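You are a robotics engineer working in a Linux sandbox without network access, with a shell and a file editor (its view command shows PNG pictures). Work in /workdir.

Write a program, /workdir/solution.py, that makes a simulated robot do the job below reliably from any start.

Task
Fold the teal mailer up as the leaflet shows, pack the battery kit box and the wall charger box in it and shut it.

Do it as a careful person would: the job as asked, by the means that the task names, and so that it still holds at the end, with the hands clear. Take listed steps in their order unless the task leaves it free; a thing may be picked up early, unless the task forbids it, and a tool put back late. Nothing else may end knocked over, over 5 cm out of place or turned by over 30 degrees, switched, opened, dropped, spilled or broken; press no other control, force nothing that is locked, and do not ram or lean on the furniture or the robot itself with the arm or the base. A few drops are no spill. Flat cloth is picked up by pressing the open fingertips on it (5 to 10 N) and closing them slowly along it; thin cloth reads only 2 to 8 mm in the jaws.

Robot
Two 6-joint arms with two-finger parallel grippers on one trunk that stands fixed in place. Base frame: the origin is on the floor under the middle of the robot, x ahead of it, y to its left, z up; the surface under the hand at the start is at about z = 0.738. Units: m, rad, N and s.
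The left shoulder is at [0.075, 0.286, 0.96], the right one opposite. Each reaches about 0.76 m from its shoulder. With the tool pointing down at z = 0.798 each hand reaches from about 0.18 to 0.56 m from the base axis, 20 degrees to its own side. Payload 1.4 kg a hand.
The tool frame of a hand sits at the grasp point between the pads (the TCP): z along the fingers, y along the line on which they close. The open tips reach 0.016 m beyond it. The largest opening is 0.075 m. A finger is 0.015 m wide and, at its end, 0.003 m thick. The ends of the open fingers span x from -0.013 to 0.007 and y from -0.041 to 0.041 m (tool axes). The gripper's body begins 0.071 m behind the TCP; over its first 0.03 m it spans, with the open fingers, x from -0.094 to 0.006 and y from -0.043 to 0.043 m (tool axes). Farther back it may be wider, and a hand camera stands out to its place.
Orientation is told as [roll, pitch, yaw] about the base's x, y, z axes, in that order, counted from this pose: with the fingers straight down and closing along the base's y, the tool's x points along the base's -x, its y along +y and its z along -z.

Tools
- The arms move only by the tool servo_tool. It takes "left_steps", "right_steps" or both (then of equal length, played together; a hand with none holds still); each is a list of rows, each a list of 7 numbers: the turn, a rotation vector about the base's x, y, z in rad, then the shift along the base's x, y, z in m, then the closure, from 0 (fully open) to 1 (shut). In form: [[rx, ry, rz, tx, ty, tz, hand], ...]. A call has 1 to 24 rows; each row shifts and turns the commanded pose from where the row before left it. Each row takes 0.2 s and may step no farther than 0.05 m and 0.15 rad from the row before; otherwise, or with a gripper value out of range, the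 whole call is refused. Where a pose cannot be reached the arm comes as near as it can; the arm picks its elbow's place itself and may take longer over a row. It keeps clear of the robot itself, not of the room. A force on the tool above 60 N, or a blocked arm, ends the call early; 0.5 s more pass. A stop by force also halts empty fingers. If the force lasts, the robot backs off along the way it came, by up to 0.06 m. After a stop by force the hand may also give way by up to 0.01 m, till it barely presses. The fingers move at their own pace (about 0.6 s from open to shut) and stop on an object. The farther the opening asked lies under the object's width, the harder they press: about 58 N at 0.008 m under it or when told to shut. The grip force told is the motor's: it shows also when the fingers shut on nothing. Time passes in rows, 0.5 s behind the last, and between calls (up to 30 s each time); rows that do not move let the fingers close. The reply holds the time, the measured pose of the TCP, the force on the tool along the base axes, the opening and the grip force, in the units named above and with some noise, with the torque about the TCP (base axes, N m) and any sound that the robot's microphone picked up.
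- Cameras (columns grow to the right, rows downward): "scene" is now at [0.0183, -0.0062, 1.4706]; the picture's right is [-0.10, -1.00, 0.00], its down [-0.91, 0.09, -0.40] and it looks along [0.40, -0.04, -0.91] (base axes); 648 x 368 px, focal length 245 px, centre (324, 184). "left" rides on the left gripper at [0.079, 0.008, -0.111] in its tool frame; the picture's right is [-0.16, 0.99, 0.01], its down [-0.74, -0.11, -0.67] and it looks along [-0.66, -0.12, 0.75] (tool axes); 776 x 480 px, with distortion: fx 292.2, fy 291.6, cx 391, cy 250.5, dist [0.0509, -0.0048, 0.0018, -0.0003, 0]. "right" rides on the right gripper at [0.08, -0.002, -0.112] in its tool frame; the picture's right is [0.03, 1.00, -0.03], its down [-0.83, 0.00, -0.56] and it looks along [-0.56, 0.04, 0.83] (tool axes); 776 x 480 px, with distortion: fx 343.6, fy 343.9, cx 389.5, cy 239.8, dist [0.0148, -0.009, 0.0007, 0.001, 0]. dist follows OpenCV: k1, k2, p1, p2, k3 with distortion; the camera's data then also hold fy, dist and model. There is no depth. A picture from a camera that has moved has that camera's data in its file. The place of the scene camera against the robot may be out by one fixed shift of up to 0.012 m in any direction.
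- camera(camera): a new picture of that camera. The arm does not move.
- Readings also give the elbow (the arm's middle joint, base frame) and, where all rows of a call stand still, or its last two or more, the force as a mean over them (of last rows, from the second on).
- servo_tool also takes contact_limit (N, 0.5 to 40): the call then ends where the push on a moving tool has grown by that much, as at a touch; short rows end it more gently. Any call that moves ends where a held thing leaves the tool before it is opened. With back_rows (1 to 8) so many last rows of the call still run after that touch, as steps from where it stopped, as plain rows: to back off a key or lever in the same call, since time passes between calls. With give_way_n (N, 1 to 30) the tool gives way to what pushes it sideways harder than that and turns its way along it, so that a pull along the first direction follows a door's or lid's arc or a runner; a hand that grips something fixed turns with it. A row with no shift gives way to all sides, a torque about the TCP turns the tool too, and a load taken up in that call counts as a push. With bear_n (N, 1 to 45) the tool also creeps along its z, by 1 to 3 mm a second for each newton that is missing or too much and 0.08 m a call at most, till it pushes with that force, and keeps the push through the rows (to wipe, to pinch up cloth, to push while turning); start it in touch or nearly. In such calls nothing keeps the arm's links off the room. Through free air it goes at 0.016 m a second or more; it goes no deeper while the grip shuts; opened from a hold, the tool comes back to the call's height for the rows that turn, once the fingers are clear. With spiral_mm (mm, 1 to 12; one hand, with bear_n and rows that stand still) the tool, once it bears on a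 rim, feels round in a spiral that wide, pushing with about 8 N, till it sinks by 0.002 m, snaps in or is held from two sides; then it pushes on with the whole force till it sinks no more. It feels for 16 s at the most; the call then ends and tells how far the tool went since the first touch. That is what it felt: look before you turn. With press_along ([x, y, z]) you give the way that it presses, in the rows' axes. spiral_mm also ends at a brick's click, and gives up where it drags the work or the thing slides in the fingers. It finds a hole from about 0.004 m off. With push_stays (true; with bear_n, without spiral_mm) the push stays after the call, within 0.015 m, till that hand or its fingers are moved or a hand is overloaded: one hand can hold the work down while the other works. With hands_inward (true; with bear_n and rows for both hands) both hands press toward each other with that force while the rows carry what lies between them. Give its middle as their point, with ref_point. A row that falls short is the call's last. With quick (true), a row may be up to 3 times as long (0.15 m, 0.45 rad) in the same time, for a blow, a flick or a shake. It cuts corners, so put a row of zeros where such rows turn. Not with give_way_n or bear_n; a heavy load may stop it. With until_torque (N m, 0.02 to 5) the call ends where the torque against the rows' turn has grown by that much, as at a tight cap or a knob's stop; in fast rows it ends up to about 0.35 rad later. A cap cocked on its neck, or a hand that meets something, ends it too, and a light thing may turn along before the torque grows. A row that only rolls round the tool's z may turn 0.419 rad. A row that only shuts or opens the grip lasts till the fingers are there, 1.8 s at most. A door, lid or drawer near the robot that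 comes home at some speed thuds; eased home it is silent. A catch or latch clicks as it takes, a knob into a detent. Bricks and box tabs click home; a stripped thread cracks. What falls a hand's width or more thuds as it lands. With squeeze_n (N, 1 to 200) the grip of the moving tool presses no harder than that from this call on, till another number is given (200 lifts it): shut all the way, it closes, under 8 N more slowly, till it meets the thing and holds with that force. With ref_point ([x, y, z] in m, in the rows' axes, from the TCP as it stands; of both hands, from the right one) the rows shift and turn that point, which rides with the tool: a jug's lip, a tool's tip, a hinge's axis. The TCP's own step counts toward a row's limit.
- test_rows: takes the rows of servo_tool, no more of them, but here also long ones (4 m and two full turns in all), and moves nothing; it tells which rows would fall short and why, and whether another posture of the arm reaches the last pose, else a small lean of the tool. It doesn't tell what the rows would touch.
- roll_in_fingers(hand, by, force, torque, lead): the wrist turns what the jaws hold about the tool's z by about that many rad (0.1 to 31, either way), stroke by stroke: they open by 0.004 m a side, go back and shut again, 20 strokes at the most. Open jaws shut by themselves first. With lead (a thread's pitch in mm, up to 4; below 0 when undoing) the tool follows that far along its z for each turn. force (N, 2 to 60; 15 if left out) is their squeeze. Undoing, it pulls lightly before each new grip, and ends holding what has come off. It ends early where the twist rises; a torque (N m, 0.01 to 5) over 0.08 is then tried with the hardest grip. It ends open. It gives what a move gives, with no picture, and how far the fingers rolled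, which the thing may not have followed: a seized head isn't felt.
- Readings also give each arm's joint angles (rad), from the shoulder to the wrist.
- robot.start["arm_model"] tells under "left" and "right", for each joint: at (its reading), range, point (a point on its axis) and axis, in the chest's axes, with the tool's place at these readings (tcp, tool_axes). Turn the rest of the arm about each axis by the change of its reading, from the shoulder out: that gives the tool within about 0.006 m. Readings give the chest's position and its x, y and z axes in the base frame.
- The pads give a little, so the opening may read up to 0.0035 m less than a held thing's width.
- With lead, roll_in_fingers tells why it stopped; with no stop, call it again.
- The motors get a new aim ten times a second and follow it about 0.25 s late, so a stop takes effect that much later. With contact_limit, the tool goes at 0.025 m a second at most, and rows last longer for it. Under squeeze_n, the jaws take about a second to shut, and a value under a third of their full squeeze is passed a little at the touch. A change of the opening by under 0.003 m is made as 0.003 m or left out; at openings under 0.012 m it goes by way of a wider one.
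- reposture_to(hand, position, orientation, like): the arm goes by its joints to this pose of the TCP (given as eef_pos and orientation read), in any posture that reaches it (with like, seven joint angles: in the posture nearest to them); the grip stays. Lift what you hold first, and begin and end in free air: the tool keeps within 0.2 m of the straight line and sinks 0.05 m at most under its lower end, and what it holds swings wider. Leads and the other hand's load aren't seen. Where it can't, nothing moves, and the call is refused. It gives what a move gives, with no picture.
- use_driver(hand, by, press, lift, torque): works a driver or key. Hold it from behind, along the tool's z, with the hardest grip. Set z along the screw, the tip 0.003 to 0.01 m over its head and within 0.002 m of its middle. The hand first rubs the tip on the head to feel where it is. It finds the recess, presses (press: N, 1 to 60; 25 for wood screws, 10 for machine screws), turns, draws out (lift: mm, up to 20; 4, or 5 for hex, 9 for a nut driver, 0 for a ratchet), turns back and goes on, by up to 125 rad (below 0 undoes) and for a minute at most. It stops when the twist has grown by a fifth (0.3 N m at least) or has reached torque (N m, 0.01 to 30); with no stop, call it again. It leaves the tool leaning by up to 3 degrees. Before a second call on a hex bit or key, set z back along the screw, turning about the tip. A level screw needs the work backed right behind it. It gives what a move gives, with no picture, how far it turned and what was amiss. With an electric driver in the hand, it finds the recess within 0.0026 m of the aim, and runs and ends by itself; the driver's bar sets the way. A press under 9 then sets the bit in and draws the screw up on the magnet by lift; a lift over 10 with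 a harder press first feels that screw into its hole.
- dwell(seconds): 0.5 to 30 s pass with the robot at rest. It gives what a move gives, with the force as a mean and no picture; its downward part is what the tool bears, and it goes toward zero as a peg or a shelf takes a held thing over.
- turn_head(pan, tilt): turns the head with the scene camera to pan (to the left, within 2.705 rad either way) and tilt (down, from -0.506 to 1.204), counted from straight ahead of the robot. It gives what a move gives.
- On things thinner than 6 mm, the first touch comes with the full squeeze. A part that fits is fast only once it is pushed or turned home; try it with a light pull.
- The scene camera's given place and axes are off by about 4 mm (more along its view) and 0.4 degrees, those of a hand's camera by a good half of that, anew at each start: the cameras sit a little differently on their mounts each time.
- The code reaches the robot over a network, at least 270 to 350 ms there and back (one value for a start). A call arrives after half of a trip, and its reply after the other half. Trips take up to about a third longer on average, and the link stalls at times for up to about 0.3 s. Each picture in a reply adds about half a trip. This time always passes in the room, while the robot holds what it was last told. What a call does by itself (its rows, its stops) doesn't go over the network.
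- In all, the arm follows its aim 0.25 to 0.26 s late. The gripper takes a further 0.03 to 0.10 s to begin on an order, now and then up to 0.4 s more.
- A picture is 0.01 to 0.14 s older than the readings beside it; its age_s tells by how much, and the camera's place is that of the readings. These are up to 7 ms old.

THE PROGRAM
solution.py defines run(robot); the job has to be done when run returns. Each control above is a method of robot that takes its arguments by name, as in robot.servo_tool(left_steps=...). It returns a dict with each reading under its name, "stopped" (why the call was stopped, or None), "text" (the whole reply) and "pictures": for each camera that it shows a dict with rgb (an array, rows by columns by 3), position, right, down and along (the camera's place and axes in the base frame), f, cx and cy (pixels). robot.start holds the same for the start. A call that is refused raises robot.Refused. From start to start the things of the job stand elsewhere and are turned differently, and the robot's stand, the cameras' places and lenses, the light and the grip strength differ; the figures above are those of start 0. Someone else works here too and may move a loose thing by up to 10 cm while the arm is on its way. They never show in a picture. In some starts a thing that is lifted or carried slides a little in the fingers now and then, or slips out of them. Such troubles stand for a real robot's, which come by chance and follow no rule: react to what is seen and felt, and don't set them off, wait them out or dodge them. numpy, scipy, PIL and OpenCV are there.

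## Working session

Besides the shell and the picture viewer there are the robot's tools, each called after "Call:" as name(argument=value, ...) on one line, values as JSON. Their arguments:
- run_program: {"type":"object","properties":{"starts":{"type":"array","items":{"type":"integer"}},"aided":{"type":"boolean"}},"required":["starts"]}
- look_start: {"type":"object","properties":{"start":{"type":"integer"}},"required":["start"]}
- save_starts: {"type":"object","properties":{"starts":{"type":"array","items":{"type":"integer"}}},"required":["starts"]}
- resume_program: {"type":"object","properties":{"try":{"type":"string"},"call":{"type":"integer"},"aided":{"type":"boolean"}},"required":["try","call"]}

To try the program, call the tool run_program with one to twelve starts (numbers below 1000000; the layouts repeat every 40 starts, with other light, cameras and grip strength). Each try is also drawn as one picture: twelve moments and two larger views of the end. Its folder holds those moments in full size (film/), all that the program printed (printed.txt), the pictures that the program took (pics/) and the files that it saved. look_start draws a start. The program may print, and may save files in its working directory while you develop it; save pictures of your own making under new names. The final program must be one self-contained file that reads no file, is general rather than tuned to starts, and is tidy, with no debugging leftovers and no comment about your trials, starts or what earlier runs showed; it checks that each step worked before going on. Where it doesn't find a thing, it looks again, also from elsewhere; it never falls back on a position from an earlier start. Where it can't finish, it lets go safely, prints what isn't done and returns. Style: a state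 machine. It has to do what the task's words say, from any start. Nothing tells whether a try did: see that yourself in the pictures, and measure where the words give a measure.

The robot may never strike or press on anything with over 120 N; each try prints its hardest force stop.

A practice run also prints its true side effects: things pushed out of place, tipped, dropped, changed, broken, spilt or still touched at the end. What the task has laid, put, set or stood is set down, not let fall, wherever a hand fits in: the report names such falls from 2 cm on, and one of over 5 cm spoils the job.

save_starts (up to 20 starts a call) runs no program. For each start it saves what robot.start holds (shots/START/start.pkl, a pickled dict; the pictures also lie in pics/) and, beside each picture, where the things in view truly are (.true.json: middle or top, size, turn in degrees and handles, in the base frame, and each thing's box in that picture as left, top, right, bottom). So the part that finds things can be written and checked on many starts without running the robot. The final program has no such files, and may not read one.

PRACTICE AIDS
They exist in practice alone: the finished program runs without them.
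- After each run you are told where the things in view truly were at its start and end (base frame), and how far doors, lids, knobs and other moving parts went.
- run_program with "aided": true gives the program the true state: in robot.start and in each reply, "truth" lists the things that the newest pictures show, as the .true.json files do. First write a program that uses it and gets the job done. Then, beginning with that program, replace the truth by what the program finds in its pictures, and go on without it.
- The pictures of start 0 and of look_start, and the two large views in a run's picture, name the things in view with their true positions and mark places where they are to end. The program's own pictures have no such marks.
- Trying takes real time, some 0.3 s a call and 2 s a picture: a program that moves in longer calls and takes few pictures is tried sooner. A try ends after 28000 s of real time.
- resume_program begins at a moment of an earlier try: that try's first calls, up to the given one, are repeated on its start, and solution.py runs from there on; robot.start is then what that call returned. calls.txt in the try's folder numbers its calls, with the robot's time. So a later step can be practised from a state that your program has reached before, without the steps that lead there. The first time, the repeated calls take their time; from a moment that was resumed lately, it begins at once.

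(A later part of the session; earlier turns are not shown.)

View /workdir/tmp/a.png

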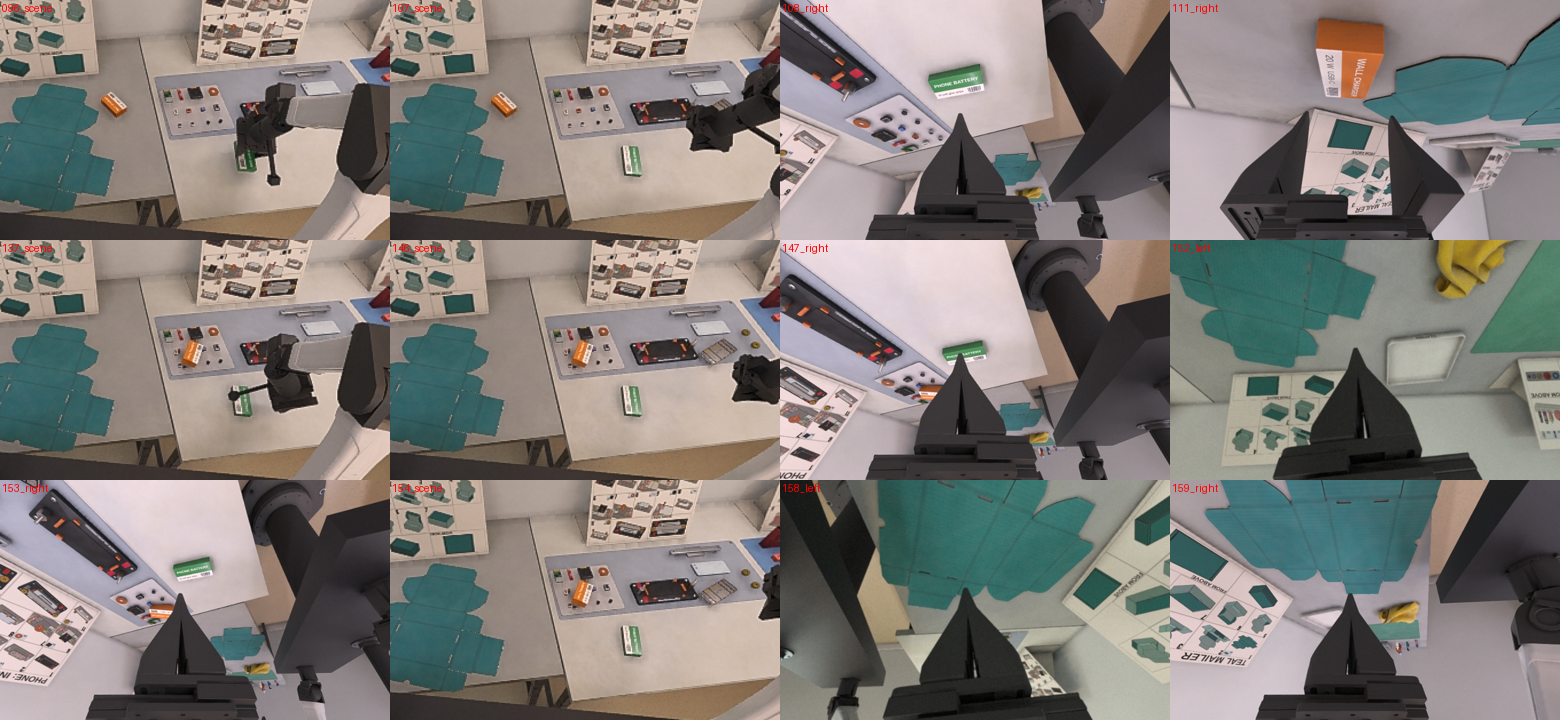

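```bash
cd /workdir; cat runs/196*/log.txt | cut -c1-700 | head -24; cat exp/w5.py; grep -l "heard: crack" runs/*/log.txt | tr '\n' ' '; for r in 186_start140 180_start90 195_start154; do grep -n "def clasp" -A16 runs/$r/solution.py | sed -n '3,17p' | cut -d- -f2- | sed '/def swing/,$d'; done
```

```text
MOST=1; UNTIL=lambda job: job.rig.robot.n>FROM[1]+5
@hook(Rig,'send')
def _(old,s,aims,**k):
    r=old(s,aims,**k)
    for h in aims:
        a=s.arms[h]
        if len(aims[h])<6: log('   %d %s rows%d op%.1f w%.1f g%.1f F%s'%(s.robot.n,h[0],len(aims[h]),aims[h][-1][1],a.width/MM,a.grip,fm(a.force,1)),k or '')
    return r
runs/093_start23/log.txt runs/109_start23/log.txt runs/162_start84/log.txt runs/186_start141/log.txt runs/188_start141/log.txt runs/189_start141/log.txt runs/190_start141/log.txt runs/191_start141/log.txt runs/195_start154/log.txt runs/195_start157/log.txt         arm = self.arms[hand]
        for opening in np.arange(width + 3.5, width - 8, -0.7):
            self.open_to(hand, opening + 4.5)
            arm.opening = opening
            self.play({hand: [(arm.aim, opening)] * 4}, squeeze_n=6)
            if arm.grip > 4.5:
                return
        raise Trouble("the fingers have missed a box")

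        arm = self.arms[hand]
        for opening in np.arange(width + 4.5, width - 7, -0.8):
            self.open_to(hand, opening + 4.8)
            self.open_to(hand, opening, 3, squeeze_n=2)
            if arm.grip > 1.5:
                return self.open_to(hand, opening - 5, 3, squeeze_n=6)
        raise Trouble("the fingers have missed a box")
cat: 'runs/196*/log.txt': No such file or directory
grep: runs/180_start90/solution.py: No such file or directory
```

```bash
cd /workdir; ls -d runs/18[7-9]* runs/19[0-46]* | tr '\n' ' '; for r in 188 189 190 191 192 193; do echo "== $r"; grep -v "saw\|resumed\|^END" runs/$r*/log.txt | sed 's/  */ /g' | tr '\n' ';' | cut -c1-900; echo; done
```

```text
runs/187_start141 runs/188_start141 runs/189_start141 runs/190_start141 runs/191_start141 runs/192_start141 runs/193_start143 runs/194_start143 == 188
;free sq 200;-4.0>-4.0 w63.8 g0.1 | +3.0>+3.0 w66.8 g0.0 | -3.4>-3.0 w63.8 g0.1 | +3.4>+3.0 w66.8 g0.1 | -3.6>-4.0 w62.8 g0.1 | +3.6>+4.0 w66.8 g0.1 | -4.4>-4.0 w62.8 g0.1 | +4.6>+5.0 w67.8 g0.1 | -3.0>-3.0 w64.8 g0.0 | +3.0>+3.0 w67.8 g0.1 | -5.0>-5.0 w62.8 g0.0 | +6.0>+6.0 w68.8 g0.0 | ;free sq 6;-4.0>-4.0 w64.8 g0.0 | +3.0>+3.0 w67.8 g0.0 | -3.4>-3.0 w64.8 g0.0 | +3.4>+3.0 w67.8 g0.0 | -3.6>-3.0 w64.8 g0.0 | +3.6>+4.0 w68.8 g0.1 | -4.4>-4.0 w64.8 g0.0 | +4.6>+5.0 w69.8 g0.0 | -3.0>-3.0 w66.8 g0.0 | +3.0>+3.0 w69.8 g0.0 | -5.0>-6.0 w63.8 g0.0 | +6.0>+6.0 w69.8 g0.0 | ;free sq 10;-4.0>-4.0 w65.8 g0.1 | +3.0>+3.0 w68.8 g0.0 | -3.4>-3.0 w65.8 g0.1 | +3.4>+3.0 w68.8 g0.2 | -3.6>-3.0 w65.8 g0.1 | +3.6>+4.0 w69.8 g0.0 | -4.4>-4.0 w65.8 g0.1 | +4.6>+5.0 w70.8 g0.0 | -3.0>-4.0 w66.8 g0.0 | +3.0>+3.0 w69.8 g0.0 | -5.0>-6.0 w63.8 g0.0 | +6.0>+6.0 w69.8 g0.1 | ;touch sq 6;-6.0>-6.0 w50.8 g0.3 | +

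== 189
;sq 2 0;w46.6 g4.4|w47.0 g2.3|w46.0 g4.5|w46.0 g4.7|w46.3 g1.8|w45.5 g4.8|w45.5 g4.8|w45.4 g4.7|w45.8 g1.9|w45.6 g3.5|;sq 3 0; [514] heard: crack;w45.0 g4.8|w45.0 g5.2|w45.0 g5.1|w45.4 g2.1|w44.8 g5.2|w44.6 g4.8|w44.6 g5.1|w44.6 g5.4|w44.4 g5.2|w44.4 g4.7|;sq 2 6;w44.4 g5.6|w44.4 g5.4|w44.4 g5.0|w44.4 g4.9|w44.8 g1.9|w44.3 g6.3|w44.2 g5.0|w44.2 g5.6|w44.2 g4.8|w44.2 g4.9|w44.2 g4.8|w44.2 g4.1|w44.2 g5.5|w44.2 g4.7|w44.6 g2.2|w44.2 g6.0|;sq 4 0;w44.2 g4.9|w44.2 g4.9|w43.9 g5.9|w43.8 g6.0|w43.8 g5.1|w43.9 g4.9|w43.7 g5.9|w43.6 g6.4|w43.6 g5.6|w43.4 g6.7|;sq 5 0;w43.6 g5.2|w43.4 g6.0|w43.2 g8.6|w43.6 g4.4|w43.2 g8.3|w43.4 g6.3|w43.2 g8.3|w43.4 g6.5|w43.4 g4.8|w43.3 g6.1|;sq 6 0;w43.2 g5.5|w43.2 g6.4|w43.0 g9.2|w43.3 g4.7|w43.1 g6.0|w43.1 g6.0|w43.0 g9.1|w43.0 g9.2|w43.1 g5.8|w43.0 g6.6|;sq 7 0;w42.7 g9.9|w42.7 g10.1|w43.0 g6.4|w42.8 g9.4|w42.8 g10.5|w42.8 g9.1|lution.py", line 2748, in step

== 190
{'name': 'wall charger box', 'centre': [0.41, -0.364, 0.758], 'size': [0.087, 0.049, 0.026], 'yaw': 0.0, 'tilt': 0, 'foot_top_z': [0.745, 0.771], 'n': 485};;sq 2 54.8>50.4:49.0 g0.6| 53.9>49.7:48.5 g3.3| 48.5>0.0:47.8 g4.3| ;sq 2 54.8>50.0:48.8 g0.0| 53.8>49.3:48.2 g1.9| 48.2>0.0:47.4 g5.9| ;sq 2 54.4>49.9:50.4 g0.1| 53.4>49.2:49.4 g0.2| 53.4>48.5:47.5 g5.6| 47.5>0.0:47.5 g5.7| ;sq 2 53.5>49.3:48.0 g2.1| 48.0>0.0:47.0 g6.8| ;sq 2 54.1>49.9:48.1 g0.0| 53.6>49.2:49.6 g0.2| 52.6>48.5:48.6 g0.1| 52.6>47.8:47.4 g4.1| 47.4>0.0:47.4 g4.2| ;sq 2 53.4>49.4:47.8 g1.6| 47.8>0.0:47.0 g7.4| ;sq 2 54.0>50.0:48.0 g0.0| 54.0>49.3:48.0 g0.0| 53.0>48.6:47.5 g2.7| 47.5>0.0:46.9 g5.2| ;sq 2 53.9>49.8:47.9 g0.0| 53.9>49.1:47.9 g0.1| 52.9>48.4:49.0 g0.1| 51.8>47.7:47.9 g0.1| 51.8>47.0:46.6 g8.5| 46.6>0.0:46.6 g8.9| ;sq 2 53.6>49.0:47.8 g0.7| 52.7>48.3:48.7 g0.0| 51.7>47.6:46.9 g5.9| 46.9>0.0:46.9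 g5.4| ;sq 2 

== 191
w47.8 g4.9 | w47.6 g5.6 | w46.7 g6.6 | w46.7 g5.3 | w46.9 g4.1 | w46.7 g5.4 | w46.8 g5.0 | w46.8 g5.1 | w45.4 g5.0 | w45.4 g5.7 | [548] heard: crack;w44.8 g5.3 | w44.8 g6.5 | END clear 570 real 135 cpu 5;

== 192
w48.0 g6.5 | w48.0 g5.9 | w48.1 g5.6 | w48.2 g5.0 | w47.6 g6.9 | w47.5 g5.0 | w47.5 g5.1 | w47.0 g6.1 | w45.8 g5.2 | w45.7 g7.2 | END clear 610 real 174 cpu 5;

== 193
459 PLAN drag l[45,15,62] 0s;473 PLAN hold_base l[5,0,64,25,-20] 0s;482 PLAN drag r[45,15,62] 0s;496 PLAN hold_base r[5,-2,68,24,-19] 0s;505 PLAN drag r[46,17,68] 1s;Not done: laying the base flat did not work, so the mailer is not folded, packed and shut.;
```

```bash
cd /workdir && ls && cat src/e_rig.py | sed -n 1,400p | grep -n "def " && grep -n "def clasp" -A48 src/e_rig.py
```

```text
__pycache__
crop.py
dry.py
ed.py
exp
fin.sh
final_v1.py
latch.py
lg.sh
lib.py
mk.sh
mont.py
mv.sh
old
pics
reach.py
resume.txt
runs
shots
sm.sh
solution.py
src
src_bak_093
st.sh
start0
summ.py
sx.py
tmp
top.py
tune.py
unused.py
8:def attitude(heading, tilt=0.0, roll=0.0):
32:    def shifted(self, by, **changes):
35:    def rows_from(self, last):
45:    def __init__(self, robot):
51:    def call(self, name, **arguments):
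60:    def listen(self, reply):
64:    def look(self, name):
79:    def send(self, aims, **options):
108:    def play(self, aims, **options):
121:    def fix_aim(self, hand):
132:    def move(self, paths, **options):
157:    def settle(self, hands, within=0.0012, tries=3):
174:    def arrive(self, hand):
181:    def steady(self, hand, stop):
184:    def skim(self, hand, stop):
191:    def check_hold(self, hand, stop, within=0.022):
195:    def check_pinch(self, hand, stop):
199:    def press_on(self, hand, within=0.0012, tries=5):
210:    def press_lightly(self, hand, stop):
214:    def slide(self, paths):
226:    def ratchet(self, hand, stop):
236:    def press_home(self, hand, stop):
253:    def relax(self, holder=None):
261:    def open_to(self, hand, opening, rows=1, **options):
266:    def clasp(self, hand, width):
280:    def swing(self, routes):
266:    def clasp(self, hand, width):
267-        """Close on a light box, each time with a run-up and a little further, until a gentle grip lasts through a short lift."""
268-        arm, down = self.arms[hand], self.arms[hand].goal
269-        for opening in np.arange(width + 4.5, width - 7, -0.8):
270-            self.open_to(hand, opening + 4.8)
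271-            self.settle([hand], 0.006, 1)
272-            self.open_to(hand, opening, 3, squeeze_n=2)
273-            if arm.grip > 1.5:
274-                self.move({hand: [Stop(pose(0.012 * EZ) @ down, opening, pause=1)]})
275-                if arm.grip > 1.2:
276-                    return
277-                self.move({hand: [Stop(down, opening, speed=0.03)]})
278-        raise Trouble("the fingers have missed a box")
279-
280-    def swing(self, routes):
281-        """Go by the joints through these lists of joint angles, all hands in the same time."""
282-        ways, lengths = {}, {}
283-        for hand, route in routes.items():
284-            arm = self.arms[hand]
285-            knots = [arm.goal_q, *route]
286-            ways[hand] = np.vstack([knots[0]] + [np.linspace(a, b, 9)[1:] for a, b in zip(knots, knots[1:])])
287-            poses = [arm.chain(q)[0] for q in ways[hand]]
288-            lengths[hand] = np.cumsum([0] + [max(np.linalg.norm(shift) / 0.04, np.linalg.norm(turn) / 0.13, 1e-6)
289-                                             for shift, turn in map(gap, poses, poses[1:])])
290-        sizes = np.r_[0.3, np.ones(int(max(length[-1] for length in lengths.values()))), 0.5, 0.2, 0.06]
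291-        rows = {}
292-        for hand, length in lengths.items():
293-            arm, rows[hand] = self.arms[hand], []
294-            for u in np.cumsum(sizes) / sizes.sum() * length[-1]:
295-                arm.trim *= 0.7
296-                rows[hand].append(arm.row_to(np.array([np.interp(u, length, joint) for joint in ways[hand].T])))
297-        self.play(rows)
298-        for hand in routes:
299-            self.arms[hand].learn_lag()
```

```bash
cd /workdir && cat mk.sh fin.sh; cat exp/f0.py; echo ----; cat exp/w5.py; echo ----; cat exp/w6.py; echo ---; cat exp/w7.py; echo; cat src/z_dev.py
```

```text
cat src/[a-y]_*.py src/z_dev.py $1 > solution.py; [ -n "$2" ] && echo "FROM=('$2',$3)" >> solution.py; python3 -m py_compile solution.py
cat src/[a-y]_*.py > solution.py; python3 -m py_compile solution.py
MOST=6
----
MOST=1; UNTIL=lambda job: job.rig.robot.n>FROM[1]+5
@hook(Rig,'send')
def _(old,s,aims,**k):
    r=old(s,aims,**k)
    for h in aims:
        a=s.arms[h]
        if len(aims[h])<6: log('   %d %s rows%d op%.1f w%.1f g%.1f F%s'%(s.robot.n,h[0],len(aims[h]),aims[h][-1][1],a.width/MM,a.grip,fm(a.force,1)),k or '')
    return r
----
MOST=2; UNTIL=lambda job: job.state=='place'
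@hook(Rig,'clasp')
def _(old,s,hand,width):
    a=s.arms[hand]; P=a.goal.copy(); log()
    for k in range(9):
        old(s,hand,width-1.5+0.13*k); log('w%.1f g%.1f'%(a.width/MM,a.grip),end=''); width=a.width/MM+0.4
        if a.grip<3:
            s.move({hand:[Stop(pose(0.012*EZ)@P,a.opening),Stop(pose(0.05*EZ)@P,a.opening,speed=0.2),Stop(pose(0.015*EZ)@P,a.opening,speed=0.2,pause=15)]})
            s.look(hand); t=max((s.robot.truth[n] for n in CARTONS if n in s.robot.truth),key=lambda t:-np.linalg.norm(np.array(t['centre'])-P[:3,3]))
            log(' >g%.1f z%.3f t%s'%(a.grip,t['foot_top_z'][0],t['tilt']),end='')
            s.move({hand:[Stop(pose(-0.001*EZ)@P,a.opening,speed=0.03)]})
        log(end=' | ')
---
MOST=1
@hook(Rig,'clasp')
def _(old,s,hand,width):
    a=s.arms[hand]
    def note(tag):
        s.look(hand); t=s.robot.truth['wall charger box']
        log(tag,s.robot.n,'w%.1f g%.1f'%(a.width/MM,a.grip),'tip',fm(a.tip[:3,3],p=1),'box',fm(t['centre']),t.get('tilt'),t.get('turn'),t.get('size'),t.get('foot_top_z'))
    note('down')
    for opening in np.arange(width + 4.5, width - 7, -0.8):
        s.open_to(hand, opening + 4.8); note('up')
        s.open_to(hand, opening, 3, squeeze_n=2); note('in')
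        if a.grip>1.5: break
    raise Trouble('end')


import pickle, time, os, traceback, glob, hashlib
np.set_printoptions(precision=1, suppress=True, linewidth=200)
TRUE={n:'teal mailer '+{'front':'front wall','back':'back wall','flap':'tuck flap'}.get(n,n.replace('wing','lid wing').replace('outer','outer wall').replace('inner','inner wall').replace('top','wall top')) for n in PANELS if n!='base'}
SHORT={n:{'lid':'lid','flap':'flap'}.get(n,''.join(w[0] if w in HANDS else w[0].upper() for w in n.split())) for n in TRUE}
def log(*a,end='\n'):
    with open('log.txt','a') as f: f.write(' '.join(map(str,a))+end)
def key_of(r): return hashlib.md5(repr([r.get(k) for k in ('left_eef_pos','right_eef_pos','left_joint angles','right_joint angles','left_force')]).encode()).hexdigest()[:8]
class Spy:
    def __init__(s, robot, n=0):
        s.r=robot; s.n=n; s.start=robot.start; s.Refused=robot.Refused; s.truth={}; s.note(robot.start); s.last=robot.start; s.t=0
    def note(s, r):
        for t in r.get('truth') or []: s.truth[t['name']]=t; t['n']=s.n
        s.t=r.get('time_s',0)
    def __getattr__(s, name):
        f=getattr(s.r,name)
        def g(**k):
            s.n+=1; r=f(**k); s.last=r
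            if name=='camera': s.note(r)
            for l in r['text'].split('\n'):
                if not any(l.startswith(p) for p in ('left_','right_','time_s','chest','head pan','left joints','right joints','taken','stops so far')): log('   [%d] %s'%(s.n,l[:110]))
            return r
        return g
def plain(o):
    if isinstance(o,Spy): return None
    if isinstance(o,Counter): return o
    if isinstance(o,dict): return {k:plain(v) for k,v in o.items()}
    if isinstance(o,list): return [plain(v) for v in o]
    if isinstance(o,View): return ('__view__',o.name,dict(rgb=o.rgb,f=o.focal[0],fy=o.focal[1],cx=o.centre[0]+.5,cy=o.centre[1]+.5,dist=o.dist,position=o.pose[:3,3],right=o.pose[:3,0],down=o.pose[:3,1],along=o.pose[:3,2]),o.cov,np.packbits(o.free))
    if type(o).__name__ in ('Job','Rig','Arm','Planner','Mailer','Carton','Table'): return ('__obj__',type(o).__name__,plain(o.__dict__))
    return o
def rich(o):
    if isinstance(o,Counter): return o
    if isinstance(o,dict): return {k:rich(v) for k,v in o.items()}
    if isinstance(o,list): return [rich(v) for v in o]
    if isinstance(o,tuple) and o and isinstance(o[0],str):
        if o[0]=='__obj__':
            c=globals()[o[1]]; x=c.__new__(c); x.__dict__.update(rich(o[2])); return Mailer(x.place,x.angles) if c is Mailer else x
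        if o[0]=='__view__':
            v=View(o[1],o[2]); v.cov=o[3]; v.free=np.unpackbits(o[4])[:v.free.size].reshape(v.free.shape); return v
    return o
def load(path,robot=None):
    n,st=pickle.load(open(path,'rb')); job=rich(st)
    job.arms=job.planner.arms=job.rig.arms; job.things=job.planner.things
    job.rig.robot=Spy(robot,n) if robot else None
    job.__dict__.setdefault('clicked',set()); job.__dict__.setdefault('latching',set()); job.__dict__.setdefault('holder',None); job.__dict__.setdefault('folder','left'); job.__dict__.setdefault('filled',False); job.__dict__.setdefault('leeway',0.005)
    if job.table and not isinstance(job.table.__dict__.get('snags'),dict): job.table.snags={True:Counter(),False:Counter()}
    return job
def ck(run,n=9999): return load([f for f in sorted(glob.glob('/workdir/runs/%s/ck_*.pkl'%(run+'*'*(len(run)==3)))) if int(f[-9:-5])<=n][-1])
def fm(v,k=1000,p=0): return ','.join('%.*f'%(p,x*k) for x in v)
def told(paths): return ' '.join("%s%s%s"%(p.hand[0], str(np.round(p.values).astype(int).tolist()).replace(' ',''), " ".join("%s%d@%d" % (n, l.max() / MM, l.argmax()) for n, l in zip("RMTDO", p.lacks.T) if l.max() > 0.003)) for p in paths)
def hook(cls,name):
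    def deco(f):
        old=getattr(cls,name); setattr(cls,name,lambda *a,**k:f(old,*a,**k))
    return deco
@hook(Picks,'__init__')
def _(old,s,*a): old(s,*a); Picks.last=s
@hook(Path,'__init__')
def _(old,s,*a): old(s,*a); s.values=Picks.last.values
def instrument(job):
    S=job.rig.robot; G=globals(); G['print']=log; tr=track_mailer
    def track(views,states):
        t0=time.process_time(); seen=tr(views,states); before,expected=states[0],states[-1]; m=seen.mailer; T={n:S.truth[t]['now'] for n,t in TRUE.items() if t in S.truth and S.truth[t]['n']>S.n-3}
        pickle.dump(plain(dict(views=views,states=list(states),true=T)),open('sight_%04d.pkl'%S.n,'wb'))
        log(' %d saw %.2f'%(S.n,seen.share()),'@%s/%.1f'%(fm(m.place[:2,3]),m.heading/DEG) if np.linalg.norm((spot_of(m)-spot_of(before))*[1,1,.1])>.003 else '','tilt%.1f'%(np.arccos(m.place[2,2])/DEG) if m.place[2,2]<.9997 else '',
            *['%s=%.0f%s'%(SHORT[n],a,'(%.0f)'%T[n] if abs(T.get(n,a)-a)>3 else '') for n,a in m.angles.items() if abs(a-before.angles[n])>4 or abs(a-expected.angles[n])>8 or abs(T.get(n,a)-a)>6],'%.0fs'%(time.process_time()-t0))
        return seen
    G['track_mailer']=track
    @hook(Worker,'plan')
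    def _(old,s,*c,**k):
        t=time.process_time(); name=next(iter(c[0].values())).func.__name__; lim=k.pop('limit',None); p=old(s,*c,limit=9,**k); l=s.planner.lacks_of(p); b=l[-len(p[0].stops):]
        if name not in ('watch','look_at','shift_carton') or l.max()>0.004: log('%d PLAN'%S.n,name,told(p),'B%d@%d'%(b.max()/MM,b.argmax()) if b.max()>.003 else '','%.0fs'%(time.process_time()-t))
        if l.max()>(lim or old.__kwdefaults__['limit']): raise Cramped("there is no room for a motion")
        return p
    @hook(Rig,'move')
    def _(old,s,paths,**k):
        if STEP and WATCH[0]<=S.n<WATCH[1] and len(next(iter(paths.values())))>1:
            for i in range(len(next(iter(paths.values())))): s.move({h:p[i:i+1] for h,p in paths.items()},**k)
            return
        try: old(s,paths,**k)
        finally:
            B=inv(job.mailer.lying().place)
            with open('moves.txt','a') as f: f.write('%d'%S.n+''.join(' |%s %s e%s F%s p%s w%.1f q%.2f'%(h[0],fm((B@a.tip)[:3,3]),fm(B[:3,:3]@gap(a.goal,a.tip)[0],p=1),fm(B[:3,:3]@a.force,1),fm(B[:3,:3]@a.push,1),a.width*1000,a.q[2]) for h,a in s.arms.items() if h in paths or np.any(a.push))+'\n')
        if WATCH[0]<=S.n<WATCH[1]:
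            for c in WATCH[2:]: s.look(c)
            t=S.truth.get('teal mailer back wall'); log('   %d true'%S.n,'@%s/%.0f'%(fm(t['pivot']),np.arctan2(t['axis'][0],-t['axis'][1])/DEG) if t and t['n']>S.n-3 else '',*['%s=%.0f'%(SHORT[n],S.truth[t]['now']) for n,t in TRUE.items() if t in S.truth and S.truth[t]['n']>S.n-3 and abs(S.truth[t]['now']-job.mailer.angles[n])>3])
    @hook(Worker,'spot_cartons')
    def _(old,s,*a):
        was=dict(s.things); r=old(s,*a)
        for c in s.cartons:
            if c.name not in was or np.linalg.norm(gap(c.place,was[c.name].place)[0])>0.006 or abs(np.sin(c.heading-was[c.name].heading))>0.1: log('  box',c.name[0],fm(c.place[:2,3]),'%.0f'%(c.heading/DEG),'was %s %.0f'%(fm(was[c.name].place[:2,3]),was[c.name].heading/DEG) if c.name in was else '')
        return r
    @hook(Arm,'calibrate')
    def _(old,s,*a): s.fit=old(s,*a)
    @hook(Worker,'calibrate')
    def _(old,s):
        old(s); log('cal',*[np.round(a.fit,1) for a in s.arms.values()])
WATCH=(0,0); UNTIL=lambda job:False; SETUP=lambda job:None
def run(robot):
    if robot.start.get('time_s',9)>1:
        f=glob.glob('/workdir/runs/%s/ck_%04d*.pkl'%FROM) or glob.glob('/workdir/runs/%s*/ck_%04d*.pkl'%FROM)
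        job=load(f[-1],robot); log('resumed',f[-1])
    else: job=Job(Spy(robot))
    instrument(job); S=job.rig.robot; saved=S.n; t0=time.time(); r0=job.tries['recovering']
    try:
        SETUP(job)
        while job.state!='done' and not UNTIL(job) and job.tries['recovering']<r0+MOST:
            job.step()
            if S.n>saved:
                saved=S.n; pickle.dump((S.n,plain(job)),open('ck_%04d_.pkl'%S.n,'wb'))
    except Exception: log(traceback.format_exc()[-900:])
    log('END',job.state,S.n,'real %.0f cpu %.0f'%(time.time()-t0,time.process_time()))
MOST=4; STEP=False
```

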